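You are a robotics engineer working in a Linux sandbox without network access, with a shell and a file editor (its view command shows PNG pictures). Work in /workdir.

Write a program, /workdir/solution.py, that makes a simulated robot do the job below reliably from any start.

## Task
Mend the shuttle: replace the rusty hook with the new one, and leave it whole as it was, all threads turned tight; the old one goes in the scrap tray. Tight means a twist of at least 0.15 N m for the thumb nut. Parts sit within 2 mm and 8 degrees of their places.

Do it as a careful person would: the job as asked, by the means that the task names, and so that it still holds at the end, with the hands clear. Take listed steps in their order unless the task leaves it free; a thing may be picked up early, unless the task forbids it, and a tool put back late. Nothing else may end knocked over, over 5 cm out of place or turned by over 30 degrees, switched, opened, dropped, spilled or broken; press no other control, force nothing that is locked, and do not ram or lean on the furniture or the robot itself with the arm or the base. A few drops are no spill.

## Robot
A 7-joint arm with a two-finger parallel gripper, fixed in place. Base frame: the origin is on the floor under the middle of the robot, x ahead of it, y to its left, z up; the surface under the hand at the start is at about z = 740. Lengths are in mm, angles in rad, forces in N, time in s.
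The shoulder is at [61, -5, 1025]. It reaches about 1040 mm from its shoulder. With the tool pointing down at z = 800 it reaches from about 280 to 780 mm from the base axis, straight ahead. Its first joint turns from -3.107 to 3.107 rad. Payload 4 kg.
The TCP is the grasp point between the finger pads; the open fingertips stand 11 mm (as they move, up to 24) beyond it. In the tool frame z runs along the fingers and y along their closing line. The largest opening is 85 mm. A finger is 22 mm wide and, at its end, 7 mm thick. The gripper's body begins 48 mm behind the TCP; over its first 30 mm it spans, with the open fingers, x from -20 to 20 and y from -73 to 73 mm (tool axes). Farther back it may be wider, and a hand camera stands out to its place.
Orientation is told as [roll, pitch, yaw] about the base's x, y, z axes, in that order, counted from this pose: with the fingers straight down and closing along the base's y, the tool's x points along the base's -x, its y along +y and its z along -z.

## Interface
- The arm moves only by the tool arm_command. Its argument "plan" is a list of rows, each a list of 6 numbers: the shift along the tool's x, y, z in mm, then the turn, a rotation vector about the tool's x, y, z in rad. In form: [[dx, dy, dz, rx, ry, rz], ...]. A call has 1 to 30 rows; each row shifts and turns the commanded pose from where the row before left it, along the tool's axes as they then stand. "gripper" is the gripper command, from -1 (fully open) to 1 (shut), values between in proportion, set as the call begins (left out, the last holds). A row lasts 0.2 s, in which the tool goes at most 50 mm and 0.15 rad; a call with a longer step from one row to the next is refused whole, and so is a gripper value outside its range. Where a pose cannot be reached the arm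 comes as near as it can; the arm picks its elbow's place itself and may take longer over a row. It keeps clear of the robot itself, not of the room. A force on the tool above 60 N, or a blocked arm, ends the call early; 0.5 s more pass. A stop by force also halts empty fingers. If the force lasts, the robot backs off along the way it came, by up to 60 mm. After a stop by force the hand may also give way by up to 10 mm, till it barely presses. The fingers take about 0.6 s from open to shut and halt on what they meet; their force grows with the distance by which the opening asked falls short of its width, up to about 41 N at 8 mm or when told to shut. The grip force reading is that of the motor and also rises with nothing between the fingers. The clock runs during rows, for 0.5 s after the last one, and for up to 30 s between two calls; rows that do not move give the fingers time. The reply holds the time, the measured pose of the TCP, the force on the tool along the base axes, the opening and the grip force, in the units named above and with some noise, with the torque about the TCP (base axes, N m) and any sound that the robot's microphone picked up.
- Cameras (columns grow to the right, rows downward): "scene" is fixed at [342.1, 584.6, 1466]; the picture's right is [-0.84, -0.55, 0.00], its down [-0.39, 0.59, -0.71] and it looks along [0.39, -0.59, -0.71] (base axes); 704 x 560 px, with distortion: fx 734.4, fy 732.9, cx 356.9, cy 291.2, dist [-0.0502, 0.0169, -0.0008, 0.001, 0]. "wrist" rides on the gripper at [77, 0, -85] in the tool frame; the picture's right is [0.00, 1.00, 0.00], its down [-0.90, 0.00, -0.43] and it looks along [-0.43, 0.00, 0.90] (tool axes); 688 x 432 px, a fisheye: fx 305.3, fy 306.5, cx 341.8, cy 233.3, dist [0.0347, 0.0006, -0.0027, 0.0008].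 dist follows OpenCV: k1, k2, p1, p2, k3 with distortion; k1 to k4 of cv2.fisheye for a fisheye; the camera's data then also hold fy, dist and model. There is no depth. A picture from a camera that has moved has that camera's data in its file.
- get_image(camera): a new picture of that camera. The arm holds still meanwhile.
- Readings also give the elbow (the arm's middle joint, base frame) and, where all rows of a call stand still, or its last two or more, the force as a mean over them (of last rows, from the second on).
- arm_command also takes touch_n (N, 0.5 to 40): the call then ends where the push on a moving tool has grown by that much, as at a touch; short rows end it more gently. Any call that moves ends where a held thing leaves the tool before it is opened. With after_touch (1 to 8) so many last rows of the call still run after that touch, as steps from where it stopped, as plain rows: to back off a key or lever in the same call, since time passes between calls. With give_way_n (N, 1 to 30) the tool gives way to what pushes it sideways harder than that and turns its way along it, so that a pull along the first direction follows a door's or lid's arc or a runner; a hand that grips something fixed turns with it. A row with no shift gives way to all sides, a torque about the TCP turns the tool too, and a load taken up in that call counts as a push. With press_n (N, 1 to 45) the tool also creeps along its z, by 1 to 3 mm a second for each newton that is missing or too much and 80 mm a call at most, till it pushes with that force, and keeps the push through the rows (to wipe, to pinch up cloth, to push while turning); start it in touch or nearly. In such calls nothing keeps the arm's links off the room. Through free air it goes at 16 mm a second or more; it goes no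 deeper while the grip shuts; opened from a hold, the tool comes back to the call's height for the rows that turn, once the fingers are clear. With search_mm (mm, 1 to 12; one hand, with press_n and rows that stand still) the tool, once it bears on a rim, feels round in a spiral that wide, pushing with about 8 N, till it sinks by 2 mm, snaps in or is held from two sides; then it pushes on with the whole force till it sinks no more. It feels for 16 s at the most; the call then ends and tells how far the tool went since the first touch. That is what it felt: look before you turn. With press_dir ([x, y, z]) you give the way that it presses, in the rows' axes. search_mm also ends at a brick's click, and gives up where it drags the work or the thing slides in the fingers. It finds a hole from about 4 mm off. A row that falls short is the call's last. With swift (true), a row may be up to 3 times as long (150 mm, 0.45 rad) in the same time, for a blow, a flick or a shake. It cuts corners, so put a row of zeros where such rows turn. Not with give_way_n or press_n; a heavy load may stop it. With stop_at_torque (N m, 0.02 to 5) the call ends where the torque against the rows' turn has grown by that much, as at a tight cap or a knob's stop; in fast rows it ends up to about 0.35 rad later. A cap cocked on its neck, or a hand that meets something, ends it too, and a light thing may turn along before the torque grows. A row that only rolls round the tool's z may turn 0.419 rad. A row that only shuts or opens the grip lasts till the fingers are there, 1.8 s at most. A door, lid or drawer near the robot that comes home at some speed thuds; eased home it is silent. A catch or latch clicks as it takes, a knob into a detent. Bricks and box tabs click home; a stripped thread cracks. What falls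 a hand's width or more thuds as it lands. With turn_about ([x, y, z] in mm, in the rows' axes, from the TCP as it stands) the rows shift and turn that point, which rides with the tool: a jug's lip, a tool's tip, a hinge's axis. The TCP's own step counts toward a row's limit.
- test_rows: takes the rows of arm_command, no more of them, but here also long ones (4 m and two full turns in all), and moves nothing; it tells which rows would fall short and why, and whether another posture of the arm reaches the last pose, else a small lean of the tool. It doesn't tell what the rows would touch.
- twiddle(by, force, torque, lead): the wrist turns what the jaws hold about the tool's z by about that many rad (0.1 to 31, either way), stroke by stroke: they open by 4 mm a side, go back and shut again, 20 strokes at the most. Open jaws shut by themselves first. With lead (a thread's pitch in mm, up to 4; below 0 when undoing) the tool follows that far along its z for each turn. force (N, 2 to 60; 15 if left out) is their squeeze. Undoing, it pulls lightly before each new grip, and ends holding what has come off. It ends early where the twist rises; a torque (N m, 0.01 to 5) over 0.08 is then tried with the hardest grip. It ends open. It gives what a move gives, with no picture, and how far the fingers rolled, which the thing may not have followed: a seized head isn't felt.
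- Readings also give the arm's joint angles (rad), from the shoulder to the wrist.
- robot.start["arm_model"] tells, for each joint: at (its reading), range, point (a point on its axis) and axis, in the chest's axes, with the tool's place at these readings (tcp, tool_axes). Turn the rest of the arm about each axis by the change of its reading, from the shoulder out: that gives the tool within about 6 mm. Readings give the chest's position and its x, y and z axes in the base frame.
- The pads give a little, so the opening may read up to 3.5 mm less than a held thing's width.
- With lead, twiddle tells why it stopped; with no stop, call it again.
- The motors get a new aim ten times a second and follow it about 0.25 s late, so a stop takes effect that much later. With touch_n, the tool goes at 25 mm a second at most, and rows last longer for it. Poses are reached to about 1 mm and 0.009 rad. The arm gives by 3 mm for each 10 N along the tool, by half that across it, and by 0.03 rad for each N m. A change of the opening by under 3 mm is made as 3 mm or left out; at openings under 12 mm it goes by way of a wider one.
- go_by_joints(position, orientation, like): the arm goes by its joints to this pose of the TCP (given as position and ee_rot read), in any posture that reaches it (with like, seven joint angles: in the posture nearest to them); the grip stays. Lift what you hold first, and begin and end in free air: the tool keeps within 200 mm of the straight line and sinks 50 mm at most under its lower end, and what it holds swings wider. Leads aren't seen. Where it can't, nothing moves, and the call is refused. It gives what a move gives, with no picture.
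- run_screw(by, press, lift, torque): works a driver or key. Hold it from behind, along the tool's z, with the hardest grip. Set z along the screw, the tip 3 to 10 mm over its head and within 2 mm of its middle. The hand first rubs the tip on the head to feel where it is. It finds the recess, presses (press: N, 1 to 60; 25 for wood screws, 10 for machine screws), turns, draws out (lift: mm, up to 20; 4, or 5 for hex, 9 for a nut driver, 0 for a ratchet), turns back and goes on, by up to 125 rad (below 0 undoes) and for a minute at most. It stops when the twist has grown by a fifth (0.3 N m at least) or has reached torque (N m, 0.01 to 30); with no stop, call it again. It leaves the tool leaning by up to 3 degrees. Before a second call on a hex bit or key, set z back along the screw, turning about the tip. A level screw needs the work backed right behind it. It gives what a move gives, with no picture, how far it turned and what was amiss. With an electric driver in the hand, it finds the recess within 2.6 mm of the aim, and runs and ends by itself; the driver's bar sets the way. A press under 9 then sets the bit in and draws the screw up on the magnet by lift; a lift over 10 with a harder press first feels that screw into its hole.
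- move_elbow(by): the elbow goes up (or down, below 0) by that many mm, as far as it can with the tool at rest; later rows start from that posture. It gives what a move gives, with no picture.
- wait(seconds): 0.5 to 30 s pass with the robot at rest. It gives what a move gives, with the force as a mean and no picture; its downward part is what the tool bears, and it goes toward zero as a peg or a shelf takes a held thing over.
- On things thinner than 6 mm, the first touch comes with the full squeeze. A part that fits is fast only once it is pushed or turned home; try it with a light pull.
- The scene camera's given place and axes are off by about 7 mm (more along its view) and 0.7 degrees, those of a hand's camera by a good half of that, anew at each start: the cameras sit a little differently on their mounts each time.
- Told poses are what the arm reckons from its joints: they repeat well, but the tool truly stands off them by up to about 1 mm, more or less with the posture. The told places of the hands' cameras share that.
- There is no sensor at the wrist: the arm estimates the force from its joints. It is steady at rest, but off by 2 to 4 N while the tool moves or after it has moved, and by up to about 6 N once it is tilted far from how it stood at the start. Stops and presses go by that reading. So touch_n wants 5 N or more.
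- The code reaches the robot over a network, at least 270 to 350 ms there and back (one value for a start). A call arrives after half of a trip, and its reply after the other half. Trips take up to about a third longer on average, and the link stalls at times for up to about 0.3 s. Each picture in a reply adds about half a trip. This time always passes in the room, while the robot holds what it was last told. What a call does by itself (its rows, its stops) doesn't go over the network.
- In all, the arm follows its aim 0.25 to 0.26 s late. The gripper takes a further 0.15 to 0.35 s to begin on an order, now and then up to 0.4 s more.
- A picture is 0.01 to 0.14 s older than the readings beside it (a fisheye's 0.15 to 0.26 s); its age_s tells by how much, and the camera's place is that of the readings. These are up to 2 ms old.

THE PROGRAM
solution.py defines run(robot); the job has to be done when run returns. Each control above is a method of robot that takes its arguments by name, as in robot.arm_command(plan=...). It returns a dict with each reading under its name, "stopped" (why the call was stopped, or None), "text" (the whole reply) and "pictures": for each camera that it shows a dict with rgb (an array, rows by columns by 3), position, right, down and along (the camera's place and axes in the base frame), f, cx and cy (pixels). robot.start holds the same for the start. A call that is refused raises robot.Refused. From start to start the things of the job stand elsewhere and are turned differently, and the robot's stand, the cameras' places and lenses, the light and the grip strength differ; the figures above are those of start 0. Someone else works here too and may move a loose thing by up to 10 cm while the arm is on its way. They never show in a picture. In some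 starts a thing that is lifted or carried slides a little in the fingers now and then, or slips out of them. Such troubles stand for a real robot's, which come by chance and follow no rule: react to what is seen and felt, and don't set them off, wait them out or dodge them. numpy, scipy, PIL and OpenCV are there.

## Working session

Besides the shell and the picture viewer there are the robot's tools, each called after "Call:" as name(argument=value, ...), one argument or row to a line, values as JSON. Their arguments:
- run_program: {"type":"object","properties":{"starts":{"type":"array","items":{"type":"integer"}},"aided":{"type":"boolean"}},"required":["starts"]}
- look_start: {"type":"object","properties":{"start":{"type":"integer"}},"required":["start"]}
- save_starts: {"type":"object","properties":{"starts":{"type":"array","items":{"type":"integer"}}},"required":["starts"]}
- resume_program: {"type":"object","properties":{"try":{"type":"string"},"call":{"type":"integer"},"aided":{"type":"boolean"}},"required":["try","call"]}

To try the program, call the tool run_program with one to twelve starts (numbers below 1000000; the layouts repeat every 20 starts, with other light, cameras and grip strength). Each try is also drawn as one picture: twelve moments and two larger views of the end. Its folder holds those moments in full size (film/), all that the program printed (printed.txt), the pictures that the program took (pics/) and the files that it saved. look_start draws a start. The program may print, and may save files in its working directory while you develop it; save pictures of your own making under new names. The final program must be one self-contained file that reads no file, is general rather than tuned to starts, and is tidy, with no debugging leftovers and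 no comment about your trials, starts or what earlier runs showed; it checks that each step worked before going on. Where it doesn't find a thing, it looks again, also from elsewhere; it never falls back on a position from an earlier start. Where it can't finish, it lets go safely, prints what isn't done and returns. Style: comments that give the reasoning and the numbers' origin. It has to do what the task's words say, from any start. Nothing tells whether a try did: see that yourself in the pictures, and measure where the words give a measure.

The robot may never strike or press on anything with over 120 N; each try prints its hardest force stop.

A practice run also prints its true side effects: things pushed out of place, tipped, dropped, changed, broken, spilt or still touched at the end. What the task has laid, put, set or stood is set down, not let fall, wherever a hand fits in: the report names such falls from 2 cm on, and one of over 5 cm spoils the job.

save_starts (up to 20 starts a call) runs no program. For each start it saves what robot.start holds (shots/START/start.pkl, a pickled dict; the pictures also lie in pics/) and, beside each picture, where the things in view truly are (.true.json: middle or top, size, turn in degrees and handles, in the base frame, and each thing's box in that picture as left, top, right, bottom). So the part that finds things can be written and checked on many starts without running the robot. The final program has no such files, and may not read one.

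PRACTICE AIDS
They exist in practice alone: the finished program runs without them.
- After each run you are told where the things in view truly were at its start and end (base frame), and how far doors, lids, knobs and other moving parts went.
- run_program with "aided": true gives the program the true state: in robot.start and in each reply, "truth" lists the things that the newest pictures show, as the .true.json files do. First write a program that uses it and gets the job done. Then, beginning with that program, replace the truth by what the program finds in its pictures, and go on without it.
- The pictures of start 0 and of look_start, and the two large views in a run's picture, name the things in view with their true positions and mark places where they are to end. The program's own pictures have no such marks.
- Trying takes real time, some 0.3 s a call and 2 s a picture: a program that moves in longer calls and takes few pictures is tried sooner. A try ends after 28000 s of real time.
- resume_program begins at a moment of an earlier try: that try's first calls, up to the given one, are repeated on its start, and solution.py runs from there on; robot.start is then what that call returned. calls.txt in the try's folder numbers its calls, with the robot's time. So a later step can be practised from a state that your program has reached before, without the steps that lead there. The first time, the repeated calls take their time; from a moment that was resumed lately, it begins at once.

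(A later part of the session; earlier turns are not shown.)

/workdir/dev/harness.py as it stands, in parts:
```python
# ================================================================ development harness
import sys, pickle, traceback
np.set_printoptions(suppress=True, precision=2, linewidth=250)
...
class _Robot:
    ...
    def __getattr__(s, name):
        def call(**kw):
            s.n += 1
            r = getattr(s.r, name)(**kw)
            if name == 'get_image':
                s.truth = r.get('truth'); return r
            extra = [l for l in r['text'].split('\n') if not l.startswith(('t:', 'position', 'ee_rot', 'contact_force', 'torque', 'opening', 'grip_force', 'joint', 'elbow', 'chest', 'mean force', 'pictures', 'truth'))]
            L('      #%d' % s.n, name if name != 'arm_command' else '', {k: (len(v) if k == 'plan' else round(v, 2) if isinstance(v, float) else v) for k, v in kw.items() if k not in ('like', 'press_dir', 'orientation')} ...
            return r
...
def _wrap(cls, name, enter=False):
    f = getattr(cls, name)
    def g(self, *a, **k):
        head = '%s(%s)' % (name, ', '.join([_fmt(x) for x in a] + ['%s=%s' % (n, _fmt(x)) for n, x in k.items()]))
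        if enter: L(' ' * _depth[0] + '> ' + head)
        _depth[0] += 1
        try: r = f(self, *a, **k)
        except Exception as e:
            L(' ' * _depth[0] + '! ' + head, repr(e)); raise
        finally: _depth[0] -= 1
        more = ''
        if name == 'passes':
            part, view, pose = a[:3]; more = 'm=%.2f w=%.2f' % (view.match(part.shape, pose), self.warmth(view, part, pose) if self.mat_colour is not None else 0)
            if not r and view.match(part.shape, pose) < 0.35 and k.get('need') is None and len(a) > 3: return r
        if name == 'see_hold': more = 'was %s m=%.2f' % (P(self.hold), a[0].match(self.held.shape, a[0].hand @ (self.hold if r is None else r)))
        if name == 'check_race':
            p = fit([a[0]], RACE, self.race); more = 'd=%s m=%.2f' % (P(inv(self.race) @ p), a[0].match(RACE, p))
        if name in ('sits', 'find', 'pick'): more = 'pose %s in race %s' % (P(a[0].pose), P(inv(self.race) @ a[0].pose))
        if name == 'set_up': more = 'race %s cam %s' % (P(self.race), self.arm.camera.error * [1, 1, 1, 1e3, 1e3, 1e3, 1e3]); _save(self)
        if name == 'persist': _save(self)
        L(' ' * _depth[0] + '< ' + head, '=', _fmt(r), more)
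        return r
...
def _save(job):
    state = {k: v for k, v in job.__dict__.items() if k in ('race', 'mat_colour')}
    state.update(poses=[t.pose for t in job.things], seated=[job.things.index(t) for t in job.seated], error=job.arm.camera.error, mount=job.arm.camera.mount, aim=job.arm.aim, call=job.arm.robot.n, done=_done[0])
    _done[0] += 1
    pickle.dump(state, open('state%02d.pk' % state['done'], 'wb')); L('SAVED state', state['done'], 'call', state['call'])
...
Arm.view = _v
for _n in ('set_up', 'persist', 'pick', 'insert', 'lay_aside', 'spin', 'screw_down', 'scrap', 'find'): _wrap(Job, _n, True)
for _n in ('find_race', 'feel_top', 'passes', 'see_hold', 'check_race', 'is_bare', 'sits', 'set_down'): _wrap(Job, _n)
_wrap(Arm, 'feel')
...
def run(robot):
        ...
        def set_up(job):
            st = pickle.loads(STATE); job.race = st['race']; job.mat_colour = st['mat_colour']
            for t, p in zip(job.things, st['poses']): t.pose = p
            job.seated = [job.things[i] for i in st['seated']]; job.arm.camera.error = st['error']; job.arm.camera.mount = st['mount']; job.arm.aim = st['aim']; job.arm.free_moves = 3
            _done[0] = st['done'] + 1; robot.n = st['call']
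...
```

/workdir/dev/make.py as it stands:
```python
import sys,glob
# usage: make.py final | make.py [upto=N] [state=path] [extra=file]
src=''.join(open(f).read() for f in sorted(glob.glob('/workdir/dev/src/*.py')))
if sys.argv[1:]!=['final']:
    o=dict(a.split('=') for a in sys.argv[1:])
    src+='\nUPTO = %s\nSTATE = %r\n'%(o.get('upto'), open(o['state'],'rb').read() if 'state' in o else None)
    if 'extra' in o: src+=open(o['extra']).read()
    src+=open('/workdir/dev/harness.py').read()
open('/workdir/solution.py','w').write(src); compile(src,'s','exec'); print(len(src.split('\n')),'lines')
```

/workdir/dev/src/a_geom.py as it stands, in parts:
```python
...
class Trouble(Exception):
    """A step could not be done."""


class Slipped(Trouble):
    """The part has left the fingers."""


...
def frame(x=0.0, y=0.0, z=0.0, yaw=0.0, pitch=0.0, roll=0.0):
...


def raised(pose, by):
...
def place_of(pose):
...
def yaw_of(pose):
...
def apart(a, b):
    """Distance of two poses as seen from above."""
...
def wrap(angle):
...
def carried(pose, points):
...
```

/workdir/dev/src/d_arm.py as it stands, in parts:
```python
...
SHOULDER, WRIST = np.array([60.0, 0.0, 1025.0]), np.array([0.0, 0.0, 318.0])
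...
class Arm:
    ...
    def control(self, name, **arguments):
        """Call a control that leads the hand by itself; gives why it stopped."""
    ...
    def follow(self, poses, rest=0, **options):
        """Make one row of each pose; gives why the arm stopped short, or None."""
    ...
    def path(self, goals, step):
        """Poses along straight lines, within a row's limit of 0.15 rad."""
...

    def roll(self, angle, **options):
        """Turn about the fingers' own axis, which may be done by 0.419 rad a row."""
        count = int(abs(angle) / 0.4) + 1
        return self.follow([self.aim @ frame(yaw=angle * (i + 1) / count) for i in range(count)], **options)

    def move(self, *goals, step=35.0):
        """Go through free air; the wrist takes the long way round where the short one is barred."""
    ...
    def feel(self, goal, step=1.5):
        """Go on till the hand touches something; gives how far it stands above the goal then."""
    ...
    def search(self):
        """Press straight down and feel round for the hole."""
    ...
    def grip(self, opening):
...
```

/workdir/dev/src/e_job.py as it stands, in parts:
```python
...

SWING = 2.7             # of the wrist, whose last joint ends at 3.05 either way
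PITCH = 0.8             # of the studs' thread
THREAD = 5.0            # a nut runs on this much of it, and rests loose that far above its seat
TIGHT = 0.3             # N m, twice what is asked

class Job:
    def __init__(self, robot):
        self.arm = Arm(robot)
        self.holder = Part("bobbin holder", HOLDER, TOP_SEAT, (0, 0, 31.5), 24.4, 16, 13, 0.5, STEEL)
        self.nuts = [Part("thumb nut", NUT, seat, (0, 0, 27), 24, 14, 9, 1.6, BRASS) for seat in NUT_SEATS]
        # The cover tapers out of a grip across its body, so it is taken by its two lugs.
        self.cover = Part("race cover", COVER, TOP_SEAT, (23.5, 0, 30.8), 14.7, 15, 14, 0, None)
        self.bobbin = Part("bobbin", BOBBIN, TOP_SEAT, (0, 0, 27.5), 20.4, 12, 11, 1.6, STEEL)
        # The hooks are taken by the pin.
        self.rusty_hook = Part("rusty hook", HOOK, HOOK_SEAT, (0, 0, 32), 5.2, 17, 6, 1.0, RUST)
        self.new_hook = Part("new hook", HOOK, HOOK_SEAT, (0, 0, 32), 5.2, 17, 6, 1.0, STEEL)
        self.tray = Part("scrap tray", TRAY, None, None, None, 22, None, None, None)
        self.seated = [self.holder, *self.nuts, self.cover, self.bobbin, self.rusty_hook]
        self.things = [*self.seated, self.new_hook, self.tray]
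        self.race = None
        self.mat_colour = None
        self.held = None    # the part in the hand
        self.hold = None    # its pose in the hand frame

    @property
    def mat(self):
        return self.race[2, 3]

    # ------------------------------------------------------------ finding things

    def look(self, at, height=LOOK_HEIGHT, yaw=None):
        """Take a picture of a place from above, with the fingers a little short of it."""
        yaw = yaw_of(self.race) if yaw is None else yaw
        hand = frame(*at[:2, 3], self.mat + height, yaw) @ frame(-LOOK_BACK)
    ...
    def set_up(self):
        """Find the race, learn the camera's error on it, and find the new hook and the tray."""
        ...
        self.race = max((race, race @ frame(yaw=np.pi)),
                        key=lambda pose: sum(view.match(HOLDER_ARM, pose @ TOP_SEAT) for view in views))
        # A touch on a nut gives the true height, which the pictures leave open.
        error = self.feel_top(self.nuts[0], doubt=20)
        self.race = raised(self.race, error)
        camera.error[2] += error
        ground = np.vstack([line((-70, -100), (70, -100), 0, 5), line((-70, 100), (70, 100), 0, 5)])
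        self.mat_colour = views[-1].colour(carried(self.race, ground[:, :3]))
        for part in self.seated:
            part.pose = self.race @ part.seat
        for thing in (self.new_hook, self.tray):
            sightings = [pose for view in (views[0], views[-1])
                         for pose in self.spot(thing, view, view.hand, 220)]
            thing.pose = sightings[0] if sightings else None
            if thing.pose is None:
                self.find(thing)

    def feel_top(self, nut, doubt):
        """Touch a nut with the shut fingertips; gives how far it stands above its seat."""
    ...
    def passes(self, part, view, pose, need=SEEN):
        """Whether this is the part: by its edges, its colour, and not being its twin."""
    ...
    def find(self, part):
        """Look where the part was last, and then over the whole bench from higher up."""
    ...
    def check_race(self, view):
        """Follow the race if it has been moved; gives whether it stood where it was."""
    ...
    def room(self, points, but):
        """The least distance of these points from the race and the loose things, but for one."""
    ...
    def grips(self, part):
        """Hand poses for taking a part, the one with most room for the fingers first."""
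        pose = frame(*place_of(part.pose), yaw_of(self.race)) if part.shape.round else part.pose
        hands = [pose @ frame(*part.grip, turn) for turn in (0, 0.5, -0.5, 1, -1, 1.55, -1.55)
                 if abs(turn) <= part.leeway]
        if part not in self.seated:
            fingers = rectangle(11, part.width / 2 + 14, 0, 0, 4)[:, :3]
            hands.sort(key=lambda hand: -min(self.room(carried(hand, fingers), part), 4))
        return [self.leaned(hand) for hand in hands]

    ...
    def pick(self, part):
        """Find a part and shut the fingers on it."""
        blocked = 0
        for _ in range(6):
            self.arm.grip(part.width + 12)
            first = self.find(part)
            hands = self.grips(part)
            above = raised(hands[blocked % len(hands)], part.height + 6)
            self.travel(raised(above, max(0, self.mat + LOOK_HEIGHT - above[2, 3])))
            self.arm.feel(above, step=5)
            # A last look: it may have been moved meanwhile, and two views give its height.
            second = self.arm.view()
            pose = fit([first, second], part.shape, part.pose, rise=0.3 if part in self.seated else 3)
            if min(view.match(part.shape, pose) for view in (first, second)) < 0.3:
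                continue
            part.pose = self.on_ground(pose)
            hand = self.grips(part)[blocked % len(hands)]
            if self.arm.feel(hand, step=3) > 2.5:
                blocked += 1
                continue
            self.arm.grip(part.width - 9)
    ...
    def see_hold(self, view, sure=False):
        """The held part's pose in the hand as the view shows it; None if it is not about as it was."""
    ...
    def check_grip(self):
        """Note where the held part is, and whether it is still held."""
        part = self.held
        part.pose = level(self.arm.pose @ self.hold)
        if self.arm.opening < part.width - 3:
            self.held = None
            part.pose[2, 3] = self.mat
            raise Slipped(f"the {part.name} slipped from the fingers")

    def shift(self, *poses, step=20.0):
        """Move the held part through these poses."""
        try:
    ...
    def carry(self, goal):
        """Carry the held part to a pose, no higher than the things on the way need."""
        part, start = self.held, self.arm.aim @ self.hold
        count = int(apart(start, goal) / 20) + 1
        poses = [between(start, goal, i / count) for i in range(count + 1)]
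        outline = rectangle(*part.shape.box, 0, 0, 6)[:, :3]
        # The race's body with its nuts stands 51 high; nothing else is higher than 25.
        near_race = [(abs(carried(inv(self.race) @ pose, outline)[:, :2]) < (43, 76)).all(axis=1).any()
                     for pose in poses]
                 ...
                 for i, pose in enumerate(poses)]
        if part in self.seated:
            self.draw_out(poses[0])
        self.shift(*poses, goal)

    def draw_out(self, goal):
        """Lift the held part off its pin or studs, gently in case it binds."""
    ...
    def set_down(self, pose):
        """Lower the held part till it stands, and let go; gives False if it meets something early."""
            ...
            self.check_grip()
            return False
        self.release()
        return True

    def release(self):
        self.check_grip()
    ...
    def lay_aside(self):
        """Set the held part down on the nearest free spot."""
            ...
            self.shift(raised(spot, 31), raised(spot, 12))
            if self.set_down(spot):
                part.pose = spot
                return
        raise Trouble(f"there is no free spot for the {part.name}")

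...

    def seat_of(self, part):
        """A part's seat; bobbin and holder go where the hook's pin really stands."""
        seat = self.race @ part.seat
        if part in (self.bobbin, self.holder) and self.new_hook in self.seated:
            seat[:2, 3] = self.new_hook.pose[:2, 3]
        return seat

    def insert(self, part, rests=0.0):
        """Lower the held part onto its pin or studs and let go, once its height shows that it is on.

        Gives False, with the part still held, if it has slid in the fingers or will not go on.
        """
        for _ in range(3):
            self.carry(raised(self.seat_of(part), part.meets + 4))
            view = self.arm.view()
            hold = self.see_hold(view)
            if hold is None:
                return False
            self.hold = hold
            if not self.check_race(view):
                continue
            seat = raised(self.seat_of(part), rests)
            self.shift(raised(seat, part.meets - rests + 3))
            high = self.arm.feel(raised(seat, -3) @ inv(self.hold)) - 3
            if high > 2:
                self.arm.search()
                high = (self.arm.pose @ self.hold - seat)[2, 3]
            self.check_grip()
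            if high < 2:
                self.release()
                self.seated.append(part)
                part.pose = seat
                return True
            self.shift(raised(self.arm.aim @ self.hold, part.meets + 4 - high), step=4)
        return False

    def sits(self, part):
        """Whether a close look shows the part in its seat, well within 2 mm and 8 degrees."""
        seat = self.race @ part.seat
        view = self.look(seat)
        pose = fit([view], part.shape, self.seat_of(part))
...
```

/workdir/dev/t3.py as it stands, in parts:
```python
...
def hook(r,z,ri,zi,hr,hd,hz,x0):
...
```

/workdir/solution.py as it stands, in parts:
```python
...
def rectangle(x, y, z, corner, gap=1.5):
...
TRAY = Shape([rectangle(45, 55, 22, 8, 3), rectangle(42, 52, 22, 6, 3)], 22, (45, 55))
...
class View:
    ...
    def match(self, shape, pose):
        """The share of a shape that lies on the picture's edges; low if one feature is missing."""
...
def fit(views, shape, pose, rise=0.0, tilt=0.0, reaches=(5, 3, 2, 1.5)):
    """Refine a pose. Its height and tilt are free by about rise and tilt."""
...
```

```bash
cd /workdir; python3 - <<'EOF'
import re
def sub(f, a, b, n=1):
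    s=open(f).read(); assert s.count(a)>=1, a; assert n==0 or s.count(a)==n, (a, s.count(a)); open(f,'w').write(s.replace(a,b))
g='dev/src/a_geom.py'; j='dev/src/e_job.py'; d='dev/src/d_arm.py'; h='dev/harness.py'
sub(g,'''    """A step could not be done."""


class Slipped(Trouble):
    """The part has left the fingers."""
''','''    """An attempt at a step has failed."""
''')
sub(d,'''    def roll(self, angle, **options):
        """Turn about the fingers' own axis, which may be done by 0.419 rad a row."""
        count = int(abs(angle) / 0.4) + 1
        return self.follow([self.aim @ frame(yaw=angle * (i + 1) / count) for i in range(count)], **options)
''','''    def roll(self, angle, rise=0.0):
        """Turn about the fingers' own axis, which may be done by 0.419 rad a row."""
        shares = np.linspace(0, 1, int(abs(angle) / 0.4) + 2)[1:]
        short = self.follow([self.aim @ frame(z=share * rise, yaw=share * angle) for share in shares])
        if short:
            raise Trouble(f"the wrist did not turn ({short})")
''')
s=open(j).read()
a=s.index('    def seat_of(self, part):'); 
s=s[:a]+'''    def seat_of(self, part):
        """A part's seat; bobbin and holder go where the hook's pin really stands."""
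        seat = self.race @ part.seat
        if part in (self.bobbin, self.holder) and apart(seat, self.new_hook.pose) < 2:
            seat[:2, 3] = self.new_hook.pose[:2, 3]
        return seat

    def insert(self, part, rests=0.0):
        """Lower the held part onto its pin or studs and let go, once its height shows that it is on.

        Gives False, with the part still held, if it has slid in the fingers or will not go on.
        """
        for _ in range(3):
            self.carry(raised(self.seat_of(part), part.meets + 4))
            view = self.arm.view()
            hold = self.see_hold(view)
            if hold is None:
                return False
            self.hold = hold
            if not self.check_race(view):
                continue
            seat = raised(self.seat_of(part), rests)
            self.shift(raised(seat, part.meets - rests + 3))
            high = self.arm.feel(raised(seat, -3) @ inv(self.hold)) - 3
            if high > 2:
                self.arm.search()
                high = (self.arm.pose @ self.hold - seat)[2, 3]
            if high < 2:
                self.release()
                part.pose = seat
                return True
        return False

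    def check_seat(self, part):
        """Make sure by a close look that a part is in its seat, well within 2 mm and 8 degrees."""
        seat = self.race @ part.seat
        view = self.look(seat)
        pose = fit([view], part.shape, self.seat_of(part))
        if not self.passes(part, view, pose, need=0.35):
            raise Trouble(f"the {part.name} does not show in its seat")
        part.pose = pose
        askew = 0 if part.shape.round else abs(wrap(yaw_of(pose) - yaw_of(seat)))
        if apart(pose, seat) > 1.7 or askew > np.radians(5):
            raise Trouble(f"the {part.name} sits askew")

    def spin(self, nut, way):
        """Run a nut up (way 1) or down (-1) its whole thread, by long strokes of the wrist.

        The pads slip on a seated nut at about 0.3 N m, so the spare turn can do no harm.
        """
        angle = 2 * np.pi * (THREAD / PITCH + 0.6)
        strokes = int(angle / (2 * SWING)) + 1
        stroke, height = way * angle / strokes, self.arm.pose[2, 3]
        back = aside = -self.arm.wrist_angle - stroke / 2
        for done in range(strokes):
            self.arm.grip(nut.width + 10)
            self.arm.roll(back, rise=height + way * THREAD * done / strokes - self.arm.pose[2, 3])
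            self.arm.grip(nut.width - 9)
            self.arm.roll(stroke)
            back = -stroke
        self.arm.grip(nut.width + 10)
        self.arm.roll(-stroke - aside)
        self.arm.aim[2, 3] = self.arm.pose[2, 3]

    def screw_down(self, nut):
        """Run down a nut that rests on its stud; make sure that it is tight and right down."""
        self.arm.feel(raised(self.race @ nut.seat, THREAD) @ frame(*nut.grip), step=3)
        self.spin(nut, -1)
        nut.pose = self.race @ nut.seat
        tight = any("rose to the torque" in str(self.arm.control("twiddle", by=6, lead=PITCH, torque=TIGHT))
                    for _ in range(4))
        self.arm.move(raised(self.arm.aim, 22), step=10)
        if self.feel_top(nut, doubt=10) > 1.5 or not tight:
            raise Trouble("the thumb nut has not run down tight")

    # ------------------------------------------------------------ the steps

    def persist(self, step, part):
        """Try a step till it has worked. Each attempt begins from what is held and seen then."""
        for attempts_left in range(7, -1, -1):
            try:
                return step(part)
            except Trouble as trouble:
                if not attempts_left:
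                    raise
                print(f"Trying again: {trouble}.")

    def take(self, part):
        """Get a part into the hand, free of its thread if it has one."""
        if self.held is not part:
            self.pick(part)
            if part in self.nuts and self.is_seated(part):
                self.held = None
                self.spin(part, 1)
                part.pose[2, 3] = (self.race @ part.seat)[2, 3] + THREAD
                self.pick(part)

    def take_off(self, part):
        self.take(part)
        self.lay_aside()

    def is_scrapped(self, hook):
        """Whether the hook is seen to lie flat on the tray's floor."""
        self.find(self.tray)
        self.find(hook)
        x, y, z = place_of(inv(self.tray.pose) @ hook.pose)
        return abs(x) < 27 and abs(y) < 37 and z < 10

    def scrap(self, hook):
        if self.held is None and self.is_scrapped(hook):
            return
        self.take(hook)
        # The tray's floor is 4 up. A spot a little toward the robot is within reach.
        toward = (SHOULDER - place_of(self.tray.pose)) * [1, 1, 0]
        spot = frame(*place_of(self.tray.pose) + 12 * toward / norm(toward) + [0, 0, 4], yaw_of(self.race))
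        self.carry(raised(spot, 27))
        view = self.arm.view()
        tray = fit([view], TRAY, self.tray.pose)
        if view.match(TRAY, tray) < 0.25 or apart(tray, self.tray.pose) > 5 or not self.set_down(spot):
            self.lay_aside()
            raise Trouble("the tray is not where it was")
        if not self.is_scrapped(hook):
            raise Trouble("the rusty hook does not lie in the tray")

    def put_on(self, part):
        self.take(part)
        if not self.insert(part, rests=THREAD if part in self.nuts else 0):
            self.lay_aside()
            raise Trouble(f"the {part.name} has slid in the fingers or will not go on")
        if part in self.nuts:
            self.screw_down(part)
        else:
            self.check_seat(part)

    def steps(self):
        """The leaflet's order is hook, bobbin, cover, nuts, holder; stripping goes backward."""
        return ([(f"take off the {part.name}", self.take_off, part)
                 for part in (self.holder, *self.nuts, self.cover, self.bobbin)]
                + [("lay the rusty hook in the scrap tray", self.scrap, self.rusty_hook)]
                + [(f"fit the {part.name}", self.put_on, part)
                   for part in (self.new_hook, self.bobbin, self.cover, *self.nuts, self.holder)]
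                + [("see that the rusty hook is still in the tray", self.scrap, self.rusty_hook)])

    def withdraw(self):
        """Set down whatever is still held and take the hand clear."""
        if self.held is not None:
            self.arm.feel(raised(self.arm.aim, -80))
            self.arm.grip(self.held.width + 12)
        self.arm.follow(self.arm.path([raised(self.arm.aim, 60), frame(-60, 0, 140) @ self.arm.aim], 25))


def run(robot):
    job = Job(robot)
    left = job.steps()
    try:
        job.set_up()
        while left:
            job.persist(*left[0][1:])
            left.pop(0)
        print("The shuttle is mended.")
    except (Trouble, robot.Refused) as trouble:
        print(f"Stopped: {trouble}. Not done: {'; '.join(words for words, _, _ in left)}.")
    job.withdraw()
'''
open(j,'w').write(s)
sub(j,'''SWING = 2.7             # of''','''SWING = 2.75            # of''')
sub(j,'''TIGHT = 0.3             # N m, twice what is asked''','''TIGHT = 0.2             # N m: above the 0.15 asked, below the 0.3 at which the pads slip''')
sub(j,'''        self.seated = [self.holder, *self.nuts, self.cover, self.bobbin, self.rusty_hook]
        self.things = [*self.seated, self.new_hook, self.tray]
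''','''        self.built_in = [self.holder, *self.nuts, self.cover, self.bobbin, self.rusty_hook]
        self.things = [*self.built_in, self.new_hook, self.tray]
''')
sub(j,'''        return self.race[2, 3]
''','''        return self.race[2, 3]

    def is_seated(self, part):
        """Whether a part was last seen in its seat, or resting just above it."""
        return (part.seat is not None and part is not self.held
                and apart(part.pose, self.race @ part.seat) < 4)
''')
sub(j,'''        for part in self.seated:
            part.pose = self.race @ part.seat''','''        for part in self.built_in:
            part.pose = self.race @ part.seat''')
sub(j,'''        for part in self.seated:
            part.pose = pose @ inv''','''        for part in filter(self.is_seated, self.things):
            part.pose = pose @ inv''')
sub(j,'''        if part not in self.seated:
            fingers = rectangle(11, part.width / 2 + 14, 0, 0, 4)[:, :3]
            hands.sort(key=lambda hand: -min(self.room(carried(hand, fingers), part), 4))
''','''        fingers = rectangle(11, part.width / 2 + 14, 0, 0, 4)[:, :3]
        hands.sort(key=lambda hand: -min(self.room(carried(hand, fingers), part), 4))
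''')
sub(j,'''            first = self.find(part)
            hands''','''            was_seated = self.is_seated(part)
            first = self.find(part)
            if was_seated and not self.is_seated(part) and not self.check_race(first):
                continue
            hands''')
sub(j,'rise=0.3 if part in self.seated else 3','rise=0.3 if self.is_seated(part) else 3')
sub(j,'''            self.held = None
            part.pose[2, 3] = self.mat
            raise Slipped(f"the {part.name} slipped from the fingers")''','''            self.held = None
            part.pose[2, 3] = (self.race @ part.seat)[2, 3] if self.is_seated(part) else self.mat
            raise Trouble(f"the {part.name} slipped from the fingers")''')
sub(j,'''        if part in self.seated:
            self.draw_out(poses[0])
        self.shift(*poses, goal)
''','''        if poses[0][2, 3] > start[2, 3] + 3:
            self.draw_out(poses[0])
        self.shift(*poses, goal)
''')
sub(j,'''        part = self.held
        for _ in range(4):
            short = -self.arm.feel(goal @ inv(self.hold), step=4)
            self.check_grip()
            if short < 3:
                self.seated.remove(part)
                return
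        raise Trouble(f"the {part.name} does not come off")
''','''        part = self.held
        for _ in range(3):
            short = -self.arm.feel(goal @ inv(self.hold), step=4)
            self.check_grip()
            if short < 3:
                return
        self.set_down(raised(part.pose, -60))
        raise Trouble(f"the {part.name} does not come off")
''')
sub(j,'''        self.set_down(raised(part.pose, -60))
''','''        self.arm.feel(raised(self.arm.aim, -30))
        self.release()
''')
sub(j,'''        self.release()
        return True

    def release''','''        part = self.held
        self.release()
        part.pose = pose
        return True

    def release''')
sub(j,'''            if self.set_down(spot):
                part.pose = spot
                return
''','''            if self.set_down(spot):
                return
''')
sub(h,"seated=[job.things.index(t) for t in job.seated], ","")
sub(h,"job.seated = [job.things[i] for i in st['seated']]; ","")
sub(h,"if name in ('sits', 'find', 'pick')","if name in ('check_seat', 'find', 'pick')")
sub(h,"'is_bare', 'sits', 'set_down')","'is_bare', 'check_seat', 'set_down', 'is_scrapped')")
sub(h,"'w', r['opening'], ","'w', r['opening'], 'g', r['grip_force'], ")
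sub(h,"'screw_down', 'scrap', 'find')","'screw_down', 'scrap', 'find', 'put_on', 'take_off')")
sub(h,"    def g(self, *a, **k):","    @functools.wraps(f)\n    def g(self, *a, **k):")
sub(h,"import sys, pickle, traceback","import sys, pickle, traceback, functools")
sub(h,'''            if name == 'get_image':
                s.truth = r.get('truth'); return r''','''            if name == 'get_image':
                s.truth = r.get('truth'); s.t = r.get('t'); return r''')
EOF
python3 dev/make.py; python3 -m pyflakes solution.py 2>&1 | head; grep -n "seated" dev/src/*.py | cut -c1-160; df -h /workdir | tail -1; du -sh runs/013_start0
```

```text
1099 lines
python3.13: No module named pyflakes
dev/src/e_job.py:58:    def is_seated(self, part):
dev/src/e_job.py:195:        for part in filter(self.is_seated, self.things):
dev/src/e_job.py:234:            was_seated = self.is_seated(part)
dev/src/e_job.py:236:            if was_seated and not self.is_seated(part) and not self.check_race(first):
dev/src/e_job.py:244:            pose = fit([first, second], part.shape, part.pose, rise=0.3 if self.is_seated(part) else 3)
dev/src/e_job.py:285:            part.pose[2, 3] = (self.race @ part.seat)[2, 3] if self.is_seated(part) else self.mat
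dev/src/e_job.py:414:        The pads slip on a seated nut at about 0.3 N m, so the spare turn can do no harm.
dev/src/e_job.py:457:            if part in self.nuts and self.is_seated(part):
/dev/vda        252G  2.3G   79G   3% /
23M	runs/013_start0
```

Call:
run_program(
  starts=[20,21,22,24,25,27,28,29,30,31,32,33],
  aided=true,
)

```text
start 20: the program ran to its end; ended at 270 s after 157 calls; force stops 0; side effects: none; picture: runs/016_start20/film.png
truly, at the start (base frame, mm): new hook middle [704.0, -95.0, 770.0], turned -90.0 degrees; race cover middle [708.0, 55.0, 792.0], turned -90.0 degrees; bobbin holder middle [715.0, 55.0, 793.0], turned -90.0 degrees; thumb nut middle [708.0, 105.0, 797.0], turned -90.0 degrees; thumb nut middle [708.0, 5.0, 797.0], turned -90.0 degrees; rusty hook middle [712.0, 55.0, 788.0], turned -90.0 degrees; scrap top [710.0, 280.0, 757.0], turned -90.0 degrees
truly, at the end (base frame, mm): new hook middle [704.0, -95.0, 770.0], turned -90.0 degrees; shuttle bobbin middle [704.0, 56.0, 791.0], turned -87.0 degrees; race cover middle [704.0, 56.0, 792.0], turned -87.0 degrees; bobbin holder middle [710.0, 175.0, 761.0], turned -89.0 degrees; thumb nut middle [702.0, 106.0, 797.0], turned -89.0 degrees; thumb nut middle [707.0, 6.0, 797.0], turned -87.0 degrees; rusty hook middle [708.0, 56.0, 788.0], turned -87.0 degrees; scrap top [710.0, 280.0, 757.0], turned -90.0 degrees; shuttle race middle [704.0, 56.0, 776.0], turned -87.0 degrees; shuttle repair board middle [770.0, 55.0, 750.0], turned -90.0 degrees; scrap tray middle [710.0, 280.0, 764.0], turned -90.0 degrees; shuttle leaflet middle [1041.0, 50.0, 873.0], turned -90.0 degrees
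Trying again: the thumb nut does not come off.
Trying again: the thumb nut does not come off.
Trying again: the thumb nut does not come off.
Trying again: the thumb nut does not come off.
Trying again: the thumb nut does not come off.
Trying again: the thumb nut does not come off.
Trying again: the thumb nut does not come off.
Stopped: the thumb nut does not come off. Not done: take off the thumb nut; take off the thumb nut; take off the race cover; take off the bobbin; lay the rusty hook in the scrap tray; fit the new hook; fit the bobbin; fit the race cover; fit the thumb nut; fit the thumb nut; fit the bobbin holder; see that the rusty hook is still in the tray.

start 21: the program ran to its end; ended at 259 s after 157 calls; force stops 0; side effects: none; picture: runs/016_start21/film.png
truly, at the start (base frame, mm): new hook middle [604.0, -195.0, 770.0], turned -90.0 degrees; race cover middle [608.0, -45.0, 792.0], turned -90.0 degrees; bobbin holder middle [615.0, -45.0, 793.0], turned -90.0 degrees; thumb nut middle [608.0, 5.0, 797.0], turned -90.0 degrees; thumb nut middle [608.0, -95.0, 797.0], turned -90.0 degrees; rusty hook middle [612.0, -45.0, 788.0], turned -90.0 degrees; scrap top [610.0, 180.0, 757.0], turned -90.0 degrees; shuttle race middle [608.0, -45.0, 776.0], turned -90.0 degrees; shuttle repair board middle [670.0, -45.0, 750.0], turned -90.0 degrees; scrap tray middle [610.0, 180.0, 764.0], turned -90.0 degrees
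truly, at the end (base frame, mm): new hook middle [604.0, -195.0, 770.0], turned -90.0 degrees; shuttle bobbin middle [604.0, -43.0, 791.0], turned -87.0 degrees; race cover middle [604.0, -43.0, 792.0], turned -87.0 degrees; bobbin holder middle [610.0, 75.0, 761.0], turned -89.0 degrees; thumb nut middle [601.0, 7.0, 797.0], turned -88.0 degrees; thumb nut middle [607.0, -93.0, 797.0], turned -87.0 degrees; rusty hook middle [608.0, -43.0, 788.0], turned -87.0 degrees; scrap top [610.0, 180.0, 757.0], turned -90.0 degrees; shuttle race middle [604.0, -43.0, 776.0], turned -87.0 degrees; shuttle repair board middle [670.0, -45.0, 750.0], turned -90.0 degrees; scrap tray middle [610.0, 180.0, 764.0], turned -90.0 degrees; shuttle leaflet middle [936.0, -63.0, 873.0], turned -89.0 degrees
Trying again: the thumb nut does not come off.
Trying again: the thumb nut does not come off.
Trying again: the thumb nut does not come off.
Trying again: the thumb nut does not come off.
Trying again: the thumb nut does not come off.
Trying again: the thumb nut does not come off.
Trying again: the thumb nut does not come off.
Stopped: the thumb nut does not come off. Not done: take off the thumb nut; take off the thumb nut; take off the race cover; take off the bobbin; lay the rusty hook in the scrap tray; fit the new hook; fit the bobbin; fit the race cover; fit the thumb nut; fit the thumb nut; fit the bobbin holder; see that the rusty hook is still in the tray.

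start 22: the program ran to its end; ended at 271 s after 157 calls; force stops 0; side effects: none; picture: runs/016_start22/film.png
truly, at the start (base frame, mm): new hook middle [654.0, 5.0, 770.0], turned -90.0 degrees; race cover middle [658.0, 155.0, 792.0], turned -90.0 degrees; bobbin holder middle [665.0, 155.0, 793.0], turned -90.0 degrees; thumb nut middle [658.0, 205.0, 797.0], turned -90.0 degrees; thumb nut middle [658.0, 105.0, 797.0], turned -90.0 degrees; rusty hook middle [662.0, 155.0, 788.0], turned -90.0 degrees; scrap top [660.0, 380.0, 757.0], turned -90.0 degrees
truly, at the end (base frame, mm): new hook middle [654.0, 5.0, 770.0], turned -90.0 degrees; shuttle bobbin middle [654.0, 155.0, 791.0], turned -87.0 degrees; race cover middle [654.0, 155.0, 792.0], turned -87.0 degrees; bobbin holder middle [660.0, 276.0, 761.0], turned -89.0 degrees; thumb nut middle [651.0, 205.0, 797.0], turned -88.0 degrees; thumb nut middle [657.0, 105.0, 797.0], turned -87.0 degrees; rusty hook middle [658.0, 155.0, 788.0], turned -87.0 degrees; scrap top [660.0, 380.0, 757.0], turned -90.0 degrees; shuttle race middle [654.0, 155.0, 776.0], turned -87.0 degrees; shuttle repair board middle [720.0, 155.0, 750.0], turned -90.0 degrees; scrap tray middle [660.0, 380.0, 764.0], turned -90.0 degrees; shuttle leaflet middle [984.0, 130.0, 873.0], turned -89.0 degrees
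Trying again: the thumb nut does not come off.
Trying again: the thumb nut does not come off.
Trying again: the thumb nut does not come off.
Trying again: the thumb nut does not come off.
Trying again: the thumb nut does not come off.
Trying again: the thumb nut does not come off.
Trying again: the thumb nut does not come off.
Stopped: the thumb nut does not come off. Not done: take off the thumb nut; take off the thumb nut; take off the race cover; take off the bobbin; lay the rusty hook in the scrap tray; fit the new hook; fit the bobbin; fit the race cover; fit the thumb nut; fit the thumb nut; fit the bobbin holder; see that the rusty hook is still in the tray.

start 24: the program ran to its end; ended at 267 s after 157 calls; force stops 0; side effects: none; picture: runs/016_start24/film.png
truly, at the start (base frame, mm): new hook middle [654.0, -145.0, 770.0], turned -90.0 degrees; race cover middle [658.0, 5.0, 792.0], turned -90.0 degrees; bobbin holder middle [665.0, 5.0, 793.0], turned -90.0 degrees; thumb nut middle [658.0, 55.0, 797.0], turned -90.0 degrees; thumb nut middle [658.0, -45.0, 797.0], turned -90.0 degrees; rusty hook middle [662.0, 5.0, 788.0], turned -90.0 degrees; scrap top [660.0, 230.0, 757.0], turned -90.0 degrees; scrap tray middle [660.0, 230.0, 764.0], turned -90.0 degrees; shuttle race middle [658.0, 5.0, 776.0], turned -90.0 degrees
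truly, at the end (base frame, mm): new hook middle [654.0, -145.0, 770.0], turned -90.0 degrees; shuttle bobbin middle [653.0, 6.0, 791.0], turned -87.0 degrees; race cover middle [654.0, 6.0, 792.0], turned -87.0 degrees; bobbin holder middle [660.0, 125.0, 761.0], turned -89.0 degrees; thumb nut middle [651.0, 56.0, 797.0], turned -89.0 degrees; thumb nut middle [657.0, -44.0, 797.0], turned -87.0 degrees; rusty hook middle [658.0, 7.0, 788.0], turned -87.0 degrees; scrap top [660.0, 230.0, 757.0], turned -90.0 degrees; shuttle race middle [654.0, 6.0, 776.0], turned -87.0 degrees; shuttle repair board middle [720.0, 5.0, 750.0], turned -90.0 degrees; scrap tray middle [660.0, 230.0, 764.0], turned -90.0 degrees; shuttle leaflet middle [995.0, -26.0, 873.0], turned -90.0 degrees
Trying again: the thumb nut does not come off.
Trying again: the thumb nut does not come off.
Trying again: the thumb nut does not come off.
Trying again: the thumb nut does not come off.
Trying again: the thumb nut does not come off.
Trying again: the thumb nut does not come off.
Trying again: the thumb nut does not come off.
Stopped: the thumb nut does not come off. Not done: take off the thumb nut; take off the thumb nut; take off the race cover; take off the bobbin; lay the rusty hook in the scrap tray; fit the new hook; fit the bobbin; fit the race cover; fit the thumb nut; fit the thumb nut; fit the bobbin holder; see that the rusty hook is still in the tray.

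start 25: the program ran to its end; ended at 265 s after 157 calls; force stops 0; side effects: none; picture: runs/016_start25/film.png
truly, at the start (base frame, mm): new hook middle [604.0, -45.0, 770.0], turned -90.0 degrees; race cover middle [608.0, 105.0, 792.0], turned -90.0 degrees; bobbin holder middle [615.0, 105.0, 793.0], turned -90.0 degrees; thumb nut middle [608.0, 155.0, 797.0], turned -90.0 degrees; thumb nut middle [608.0, 55.0, 797.0], turned -90.0 degrees; rusty hook middle [612.0, 105.0, 788.0], turned -90.0 degrees; scrap top [610.0, 330.0, 757.0], turned -90.0 degrees
truly, at the end (base frame, mm): new hook middle [604.0, -45.0, 770.0], turned -90.0 degrees; shuttle bobbin middle [604.0, 105.0, 791.0], turned -87.0 degrees; race cover middle [604.0, 105.0, 792.0], turned -87.0 degrees; bobbin holder middle [611.0, 225.0, 761.0], turned -89.0 degrees; thumb nut middle [601.0, 155.0, 797.0], turned -89.0 degrees; thumb nut middle [606.0, 55.0, 797.0], turned -87.0 degrees; rusty hook middle [608.0, 105.0, 788.0], turned -87.0 degrees; scrap top [610.0, 330.0, 757.0], turned -90.0 degrees; shuttle race middle [604.0, 105.0, 776.0], turned -87.0 degrees; shuttle repair board middle [670.0, 105.0, 750.0], turned -90.0 degrees; scrap tray middle [610.0, 330.0, 764.0], turned -90.0 degrees; shuttle leaflet middle [930.0, 105.0, 873.0], turned -90.0 degrees
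Trying again: the thumb nut does not come off.
Trying again: the thumb nut does not come off.
Trying again: the thumb nut does not come off.
Trying again: the thumb nut does not come off.
Trying again: the thumb nut does not come off.
Trying again: the thumb nut does not come off.
Trying again: the thumb nut does not come off.
Stopped: the thumb nut does not come off. Not done: take off the thumb nut; take off the thumb nut; take off the race cover; take off the bobbin; lay the rusty hook in the scrap tray; fit the new hook; fit the bobbin; fit the race cover; fit the thumb nut; fit the thumb nut; fit the bobbin holder; see that the rusty hook is still in the tray.

start 27: the program ran to its end; ended at 265 s after 157 calls; force stops 0; side effects: none; picture: runs/016_start27/film.png
truly, at the start (base frame, mm): new hook middle [604.0, -195.0, 770.0], turned -90.0 degrees; race cover middle [608.0, -45.0, 792.0], turned -90.0 degrees; bobbin holder middle [615.0, -45.0, 793.0], turned -90.0 degrees; thumb nut middle [608.0, 5.0, 797.0], turned -90.0 degrees; thumb nut middle [608.0, -95.0, 797.0], turned -90.0 degrees; rusty hook middle [612.0, -45.0, 788.0], turned -90.0 degrees; scrap top [610.0, 180.0, 757.0], turned -90.0 degrees; shuttle race middle [608.0, -45.0, 776.0], turned -90.0 degrees; shuttle repair board middle [670.0, -45.0, 750.0], turned -90.0 degrees; scrap tray middle [610.0, 180.0, 764.0], turned -90.0 degrees
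truly, at the end (base frame, mm): new hook middle [604.0, -195.0, 770.0], turned -90.0 degrees; shuttle bobbin middle [606.0, -44.0, 791.0], turned -88.0 degrees; race cover middle [605.0, -43.0, 792.0], turned -88.0 degrees; bobbin holder middle [611.0, 74.0, 761.0], turned -90.0 degrees; thumb nut middle [603.0, 6.0, 797.0], turned -91.0 degrees; thumb nut middle [607.0, -93.0, 797.0], turned -88.0 degrees; rusty hook middle [609.0, -43.0, 788.0], turned -88.0 degrees; scrap top [610.0, 180.0, 757.0], turned -90.0 degrees; shuttle race middle [605.0, -43.0, 776.0], turned -88.0 degrees; shuttle repair board middle [670.0, -45.0, 750.0], turned -90.0 degrees; scrap tray middle [610.0, 180.0, 764.0], turned -90.0 degrees; shuttle leaflet middle [939.0, -34.0, 873.0], turned -91.0 degrees
Trying again: the thumb nut does not come off.
Trying again: the thumb nut does not come off.
Trying again: the thumb nut does not come off.
Trying again: the thumb nut does not come off.
Trying again: the thumb nut does not come off.
Trying again: the thumb nut does not come off.
Trying again: the thumb nut does not come off.
Stopped: the thumb nut does not come off. Not done: take off the thumb nut; take off the thumb nut; take off the race cover; take off the bobbin; lay the rusty hook in the scrap tray; fit the new hook; fit the bobbin; fit the race cover; fit the thumb nut; fit the thumb nut; fit the bobbin holder; see that the rusty hook is still in the tray.

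start 28: the program ran to its end; ended at 282 s after 157 calls; force stops 0; side effects: none; picture: runs/016_start28/film.png
truly, at the start (base frame, mm): new hook middle [704.0, -45.0, 770.0], turned -90.0 degrees; race cover middle [708.0, 105.0, 792.0], turned -90.0 degrees; bobbin holder middle [715.0, 105.0, 793.0], turned -90.0 degrees; thumb nut middle [708.0, 155.0, 797.0], turned -90.0 degrees; thumb nut middle [708.0, 55.0, 797.0], turned -90.0 degrees; rusty hook middle [712.0, 105.0, 788.0], turned -90.0 degrees; scrap top [710.0, 330.0, 757.0], turned -90.0 degrees; scrap tray middle [710.0, 330.0, 764.0], turned -90.0 degrees; shuttle race middle [708.0, 105.0, 776.0], turned -90.0 degrees
truly, at the end (base frame, mm): new hook middle [704.0, -45.0, 770.0], turned -90.0 degrees; shuttle bobbin middle [704.0, 106.0, 791.0], turned -87.0 degrees; race cover middle [704.0, 106.0, 792.0], turned -87.0 degrees; bobbin holder middle [710.0, 225.0, 761.0], turned -89.0 degrees; thumb nut middle [702.0, 156.0, 797.0], turned -89.0 degrees; thumb nut middle [707.0, 56.0, 797.0], turned -87.0 degrees; rusty hook middle [708.0, 106.0, 788.0], turned -87.0 degrees; scrap top [710.0, 330.0, 757.0], turned -90.0 degrees; shuttle race middle [704.0, 106.0, 776.0], turned -87.0 degrees; shuttle repair board middle [770.0, 105.0, 750.0], turned -90.0 degrees; scrap tray middle [710.0, 330.0, 764.0], turned -90.0 degrees; shuttle leaflet middle [1030.0, 105.0, 873.0], turned -90.0 degrees
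Trying again: the thumb nut does not come off.
Trying again: the thumb nut does not come off.
Trying again: the thumb nut does not come off.
Trying again: the thumb nut does not come off.
Trying again: the thumb nut does not come off.
Trying again: the thumb nut does not come off.
Trying again: the thumb nut does not come off.
Stopped: the thumb nut does not come off. Not done: take off the thumb nut; take off the thumb nut; take off the race cover; take off the bobbin; lay the rusty hook in the scrap tray; fit the new hook; fit the bobbin; fit the race cover; fit the thumb nut; fit the thumb nut; fit the bobbin holder; see that the rusty hook is still in the tray.

start 29: the program did not end by itself; ended at 50 s after 20 calls; force stops 0; side effects: none; picture: runs/016_start29/film.png
truly, at the start (base frame, mm): new hook middle [604.0, -95.0, 770.0], turned -90.0 degrees; race cover middle [608.0, 55.0, 792.0], turned -90.0 degrees; bobbin holder middle [615.0, 55.0, 793.0], turned -90.0 degrees; thumb nut middle [608.0, 105.0, 797.0], turned -90.0 degrees; thumb nut middle [608.0, 5.0, 797.0], turned -90.0 degrees; rusty hook middle [612.0, 55.0, 788.0], turned -90.0 degrees; scrap top [610.0, 280.0, 757.0], turned -90.0 degrees; shuttle race middle [608.0, 55.0, 776.0], turned -90.0 degrees
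truly, at the end (base frame, mm): new hook middle [604.0, -95.0, 770.0], turned -90.0 degrees; race cover middle [608.0, 55.0, 792.0], turned -90.0 degrees; bobbin holder middle [615.0, 55.0, 793.0], turned -90.0 degrees; thumb nut middle [608.0, 105.0, 797.0], turned -90.0 degrees; thumb nut middle [608.0, 5.0, 797.0], turned -90.0 degrees; rusty hook middle [612.0, 55.0, 788.0], turned -90.0 degrees; scrap top [610.0, 280.0, 757.0], turned -90.0 degrees; shuttle race middle [608.0, 55.0, 776.0], turned -90.0 degrees; shuttle repair board middle [670.0, 55.0, 750.0], turned -90.0 degrees; scrap tray middle [610.0, 280.0, 764.0], turned -90.0 degrees; shuttle leaflet middle [933.0, 52.0, 873.0], turned -91.0 degrees

start 30: the program ran to its end; ended at 271 s after 157 calls; force stops 0; side effects: none; picture: runs/016_start30/film.png
truly, at the start (base frame, mm): new hook middle [754.0, -195.0, 770.0], turned -90.0 degrees; race cover middle [758.0, -45.0, 792.0], turned -90.0 degrees; bobbin holder middle [765.0, -45.0, 793.0], turned -90.0 degrees; thumb nut middle [758.0, 5.0, 797.0], turned -90.0 degrees; thumb nut middle [758.0, -95.0, 797.0], turned -90.0 degrees; rusty hook middle [762.0, -45.0, 788.0], turned -90.0 degrees; scrap top [760.0, 180.0, 757.0], turned -90.0 degrees; shuttle race middle [758.0, -45.0, 776.0], turned -90.0 degrees; scrap tray middle [760.0, 180.0, 764.0], turned -90.0 degrees
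truly, at the end (base frame, mm): new hook middle [754.0, -195.0, 770.0], turned -90.0 degrees; shuttle bobbin middle [753.0, -44.0, 791.0], turned -87.0 degrees; race cover middle [754.0, -44.0, 792.0], turned -87.0 degrees; bobbin holder middle [760.0, 76.0, 761.0], turned -89.0 degrees; thumb nut middle [751.0, 6.0, 797.0], turned -89.0 degrees; thumb nut middle [757.0, -93.0, 797.0], turned -87.0 degrees; rusty hook middle [758.0, -43.0, 788.0], turned -87.0 degrees; scrap top [760.0, 180.0, 757.0], turned -90.0 degrees; shuttle race middle [754.0, -44.0, 776.0], turned -87.0 degrees; shuttle repair board middle [820.0, -45.0, 750.0], turned -90.0 degrees; scrap tray middle [760.0, 180.0, 764.0], turned -90.0 degrees; shuttle leaflet middle [1086.0, -46.0, 873.0], turned -90.0 degrees
Trying again: the thumb nut does not come off.
Trying again: the thumb nut does not come off.
Trying again: the thumb nut does not come off.
Trying again: the thumb nut does not come off.
Trying again: the thumb nut does not come off.
Trying again: the thumb nut does not come off.
Trying again: the thumb nut does not come off.
Stopped: the thumb nut does not come off. Not done: take off the thumb nut; take off the thumb nut; take off the race cover; take off the bobbin; lay the rusty hook in the scrap tray; fit the new hook; fit the bobbin; fit the race cover; fit the thumb nut; fit the thumb nut; fit the bobbin holder; see that the rusty hook is still in the tray.

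start 31: the program ran to its end; ended at 270 s after 157 calls; force stops 0; side effects: none; picture: runs/016_start31/film.png
truly, at the start (base frame, mm): new hook middle [654.0, -145.0, 770.0], turned -90.0 degrees; race cover middle [658.0, 5.0, 792.0], turned -90.0 degrees; bobbin holder middle [665.0, 5.0, 793.0], turned -90.0 degrees; thumb nut middle [658.0, 55.0, 797.0], turned -90.0 degrees; thumb nut middle [658.0, -45.0, 797.0], turned -90.0 degrees; rusty hook middle [662.0, 5.0, 788.0], turned -90.0 degrees; scrap top [660.0, 230.0, 757.0], turned -90.0 degrees
truly, at the end (base frame, mm): new hook middle [654.0, -145.0, 770.0], turned -90.0 degrees; shuttle bobbin middle [655.0, 6.0, 791.0], turned -88.0 degrees; race cover middle [655.0, 6.0, 792.0], turned -87.0 degrees; bobbin holder middle [661.0, 125.0, 761.0], turned -90.0 degrees; thumb nut middle [652.0, 56.0, 797.0], turned -88.0 degrees; thumb nut middle [657.0, -44.0, 797.0], turned -87.0 degrees; rusty hook middle [659.0, 6.0, 788.0], turned -87.0 degrees; scrap top [660.0, 230.0, 757.0], turned -90.0 degrees; shuttle race middle [655.0, 6.0, 776.0], turned -87.0 degrees; shuttle repair board middle [720.0, 5.0, 750.0], turned -90.0 degrees; scrap tray middle [660.0, 230.0, 764.0], turned -90.0 degrees; shuttle leaflet middle [989.0, 61.0, 873.0], turned -90.0 degrees
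Trying again: the thumb nut does not come off.
Trying again: the thumb nut does not come off.
Trying again: the thumb nut does not come off.
Trying again: the thumb nut does not come off.
Trying again: the thumb nut does not come off.
Trying again: the thumb nut does not come off.
Trying again: the thumb nut does not come off.
Stopped: the thumb nut does not come off. Not done: take off the thumb nut; take off the thumb nut; take off the race cover; take off the bobbin; lay the rusty hook in the scrap tray; fit the new hook; fit the bobbin; fit the race cover; fit the thumb nut; fit the thumb nut; fit the bobbin holder; see that the rusty hook is still in the tray.

start 32: the program ran to its end; ended at 271 s after 157 calls; force stops 0; side effects: none; picture: runs/016_start32/film.png
truly, at the start (base frame, mm): new hook middle [604.0, -95.0, 770.0], turned -90.0 degrees; race cover middle [608.0, 55.0, 792.0], turned -90.0 degrees; bobbin holder middle [615.0, 55.0, 793.0], turned -90.0 degrees; thumb nut middle [608.0, 105.0, 797.0], turned -90.0 degrees; thumb nut middle [608.0, 5.0, 797.0], turned -90.0 degrees; rusty hook middle [612.0, 55.0, 788.0], turned -90.0 degrees; scrap top [610.0, 280.0, 757.0], turned -90.0 degrees; scrap tray middle [610.0, 280.0, 764.0], turned -90.0 degrees; shuttle race middle [608.0, 55.0, 776.0], turned -90.0 degrees; shuttle repair board middle [670.0, 55.0, 750.0], turned -90.0 degrees
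truly, at the end (base frame, mm): new hook middle [604.0, -95.0, 770.0], turned -90.0 degrees; shuttle bobbin middle [604.0, 56.0, 791.0], turned -87.0 degrees; race cover middle [603.0, 56.0, 792.0], turned -87.0 degrees; bobbin holder middle [610.0, 175.0, 761.0], turned -89.0 degrees; thumb nut middle [600.0, 106.0, 797.0], turned -88.0 degrees; thumb nut middle [606.0, 6.0, 797.0], turned -87.0 degrees; rusty hook middle [607.0, 57.0, 788.0], turned -87.0 degrees; scrap top [610.0, 280.0, 757.0], turned -90.0 degrees; shuttle race middle [603.0, 56.0, 776.0], turned -87.0 degrees; shuttle repair board middle [670.0, 55.0, 750.0], turned -90.0 degrees; scrap tray middle [610.0, 280.0, 764.0], turned -90.0 degrees; shuttle leaflet middle [934.0, 67.0, 873.0], turned -90.0 degrees
Trying again: the thumb nut does not come off.
Trying again: the thumb nut does not come off.
Trying again: the thumb nut does not come off.
Trying again: the thumb nut does not come off.
Trying again: the thumb nut does not come off.
Trying again: the thumb nut does not come off.
Trying again: the thumb nut does not come off.
Stopped: the thumb nut does not come off. Not done: take off the thumb nut; take off the thumb nut; take off the race cover; take off the bobbin; lay the rusty hook in the scrap tray; fit the new hook; fit the bobbin; fit the race cover; fit the thumb nut; fit the thumb nut; fit the bobbin holder; see that the rusty hook is still in the tray.

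start 33: the program ran to its end; ended at 275 s after 157 calls; force stops 0; side effects: none; picture: runs/016_start33/film.png
truly, at the start (base frame, mm): new hook middle [704.0, -95.0, 770.0], turned -90.0 degrees; race cover middle [708.0, 55.0, 792.0], turned -90.0 degrees; bobbin holder middle [715.0, 55.0, 793.0], turned -90.0 degrees; thumb nut middle [708.0, 105.0, 797.0], turned -90.0 degrees; thumb nut middle [708.0, 5.0, 797.0], turned -90.0 degrees; rusty hook middle [712.0, 55.0, 788.0], turned -90.0 degrees; scrap top [710.0, 280.0, 757.0], turned -90.0 degrees; scrap tray middle [710.0, 280.0, 764.0], turned -90.0 degrees
truly, at the end (base frame, mm): new hook middle [704.0, -95.0, 770.0], turned -90.0 degrees; shuttle bobbin middle [704.0, 56.0, 791.0], turned -87.0 degrees; race cover middle [705.0, 56.0, 792.0], turned -87.0 degrees; bobbin holder middle [710.0, 175.0, 761.0], turned -89.0 degrees; thumb nut middle [702.0, 106.0, 797.0], turned -89.0 degrees; thumb nut middle [707.0, 6.0, 797.0], turned -87.0 degrees; rusty hook middle [708.0, 56.0, 788.0], turned -87.0 degrees; scrap top [710.0, 280.0, 757.0], turned -90.0 degrees; shuttle race middle [705.0, 56.0, 776.0], turned -87.0 degrees; shuttle repair board middle [770.0, 55.0, 750.0], turned -90.0 degrees; scrap tray middle [710.0, 280.0, 764.0], turned -90.0 degrees; shuttle leaflet middle [1043.0, 56.0, 873.0], turned -90.0 degrees
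Trying again: the thumb nut does not come off.
Trying again: the thumb nut does not come off.
Trying again: the thumb nut does not come off.
Trying again: the thumb nut does not come off.
Trying again: the thumb nut does not come off.
Trying again: the thumb nut does not come off.
Trying again: the thumb nut does not come off.
Stopped: the thumb nut does not come off. Not done: take off the thumb nut; take off the thumb nut; take off the race cover; take off the bobbin; lay the rusty hook in the scrap tray; fit the new hook; fit the bobbin; fit the race cover; fit the thumb nut; fit the thumb nut; fit the bobbin holder; see that the rusty hook is still in the tray.
```

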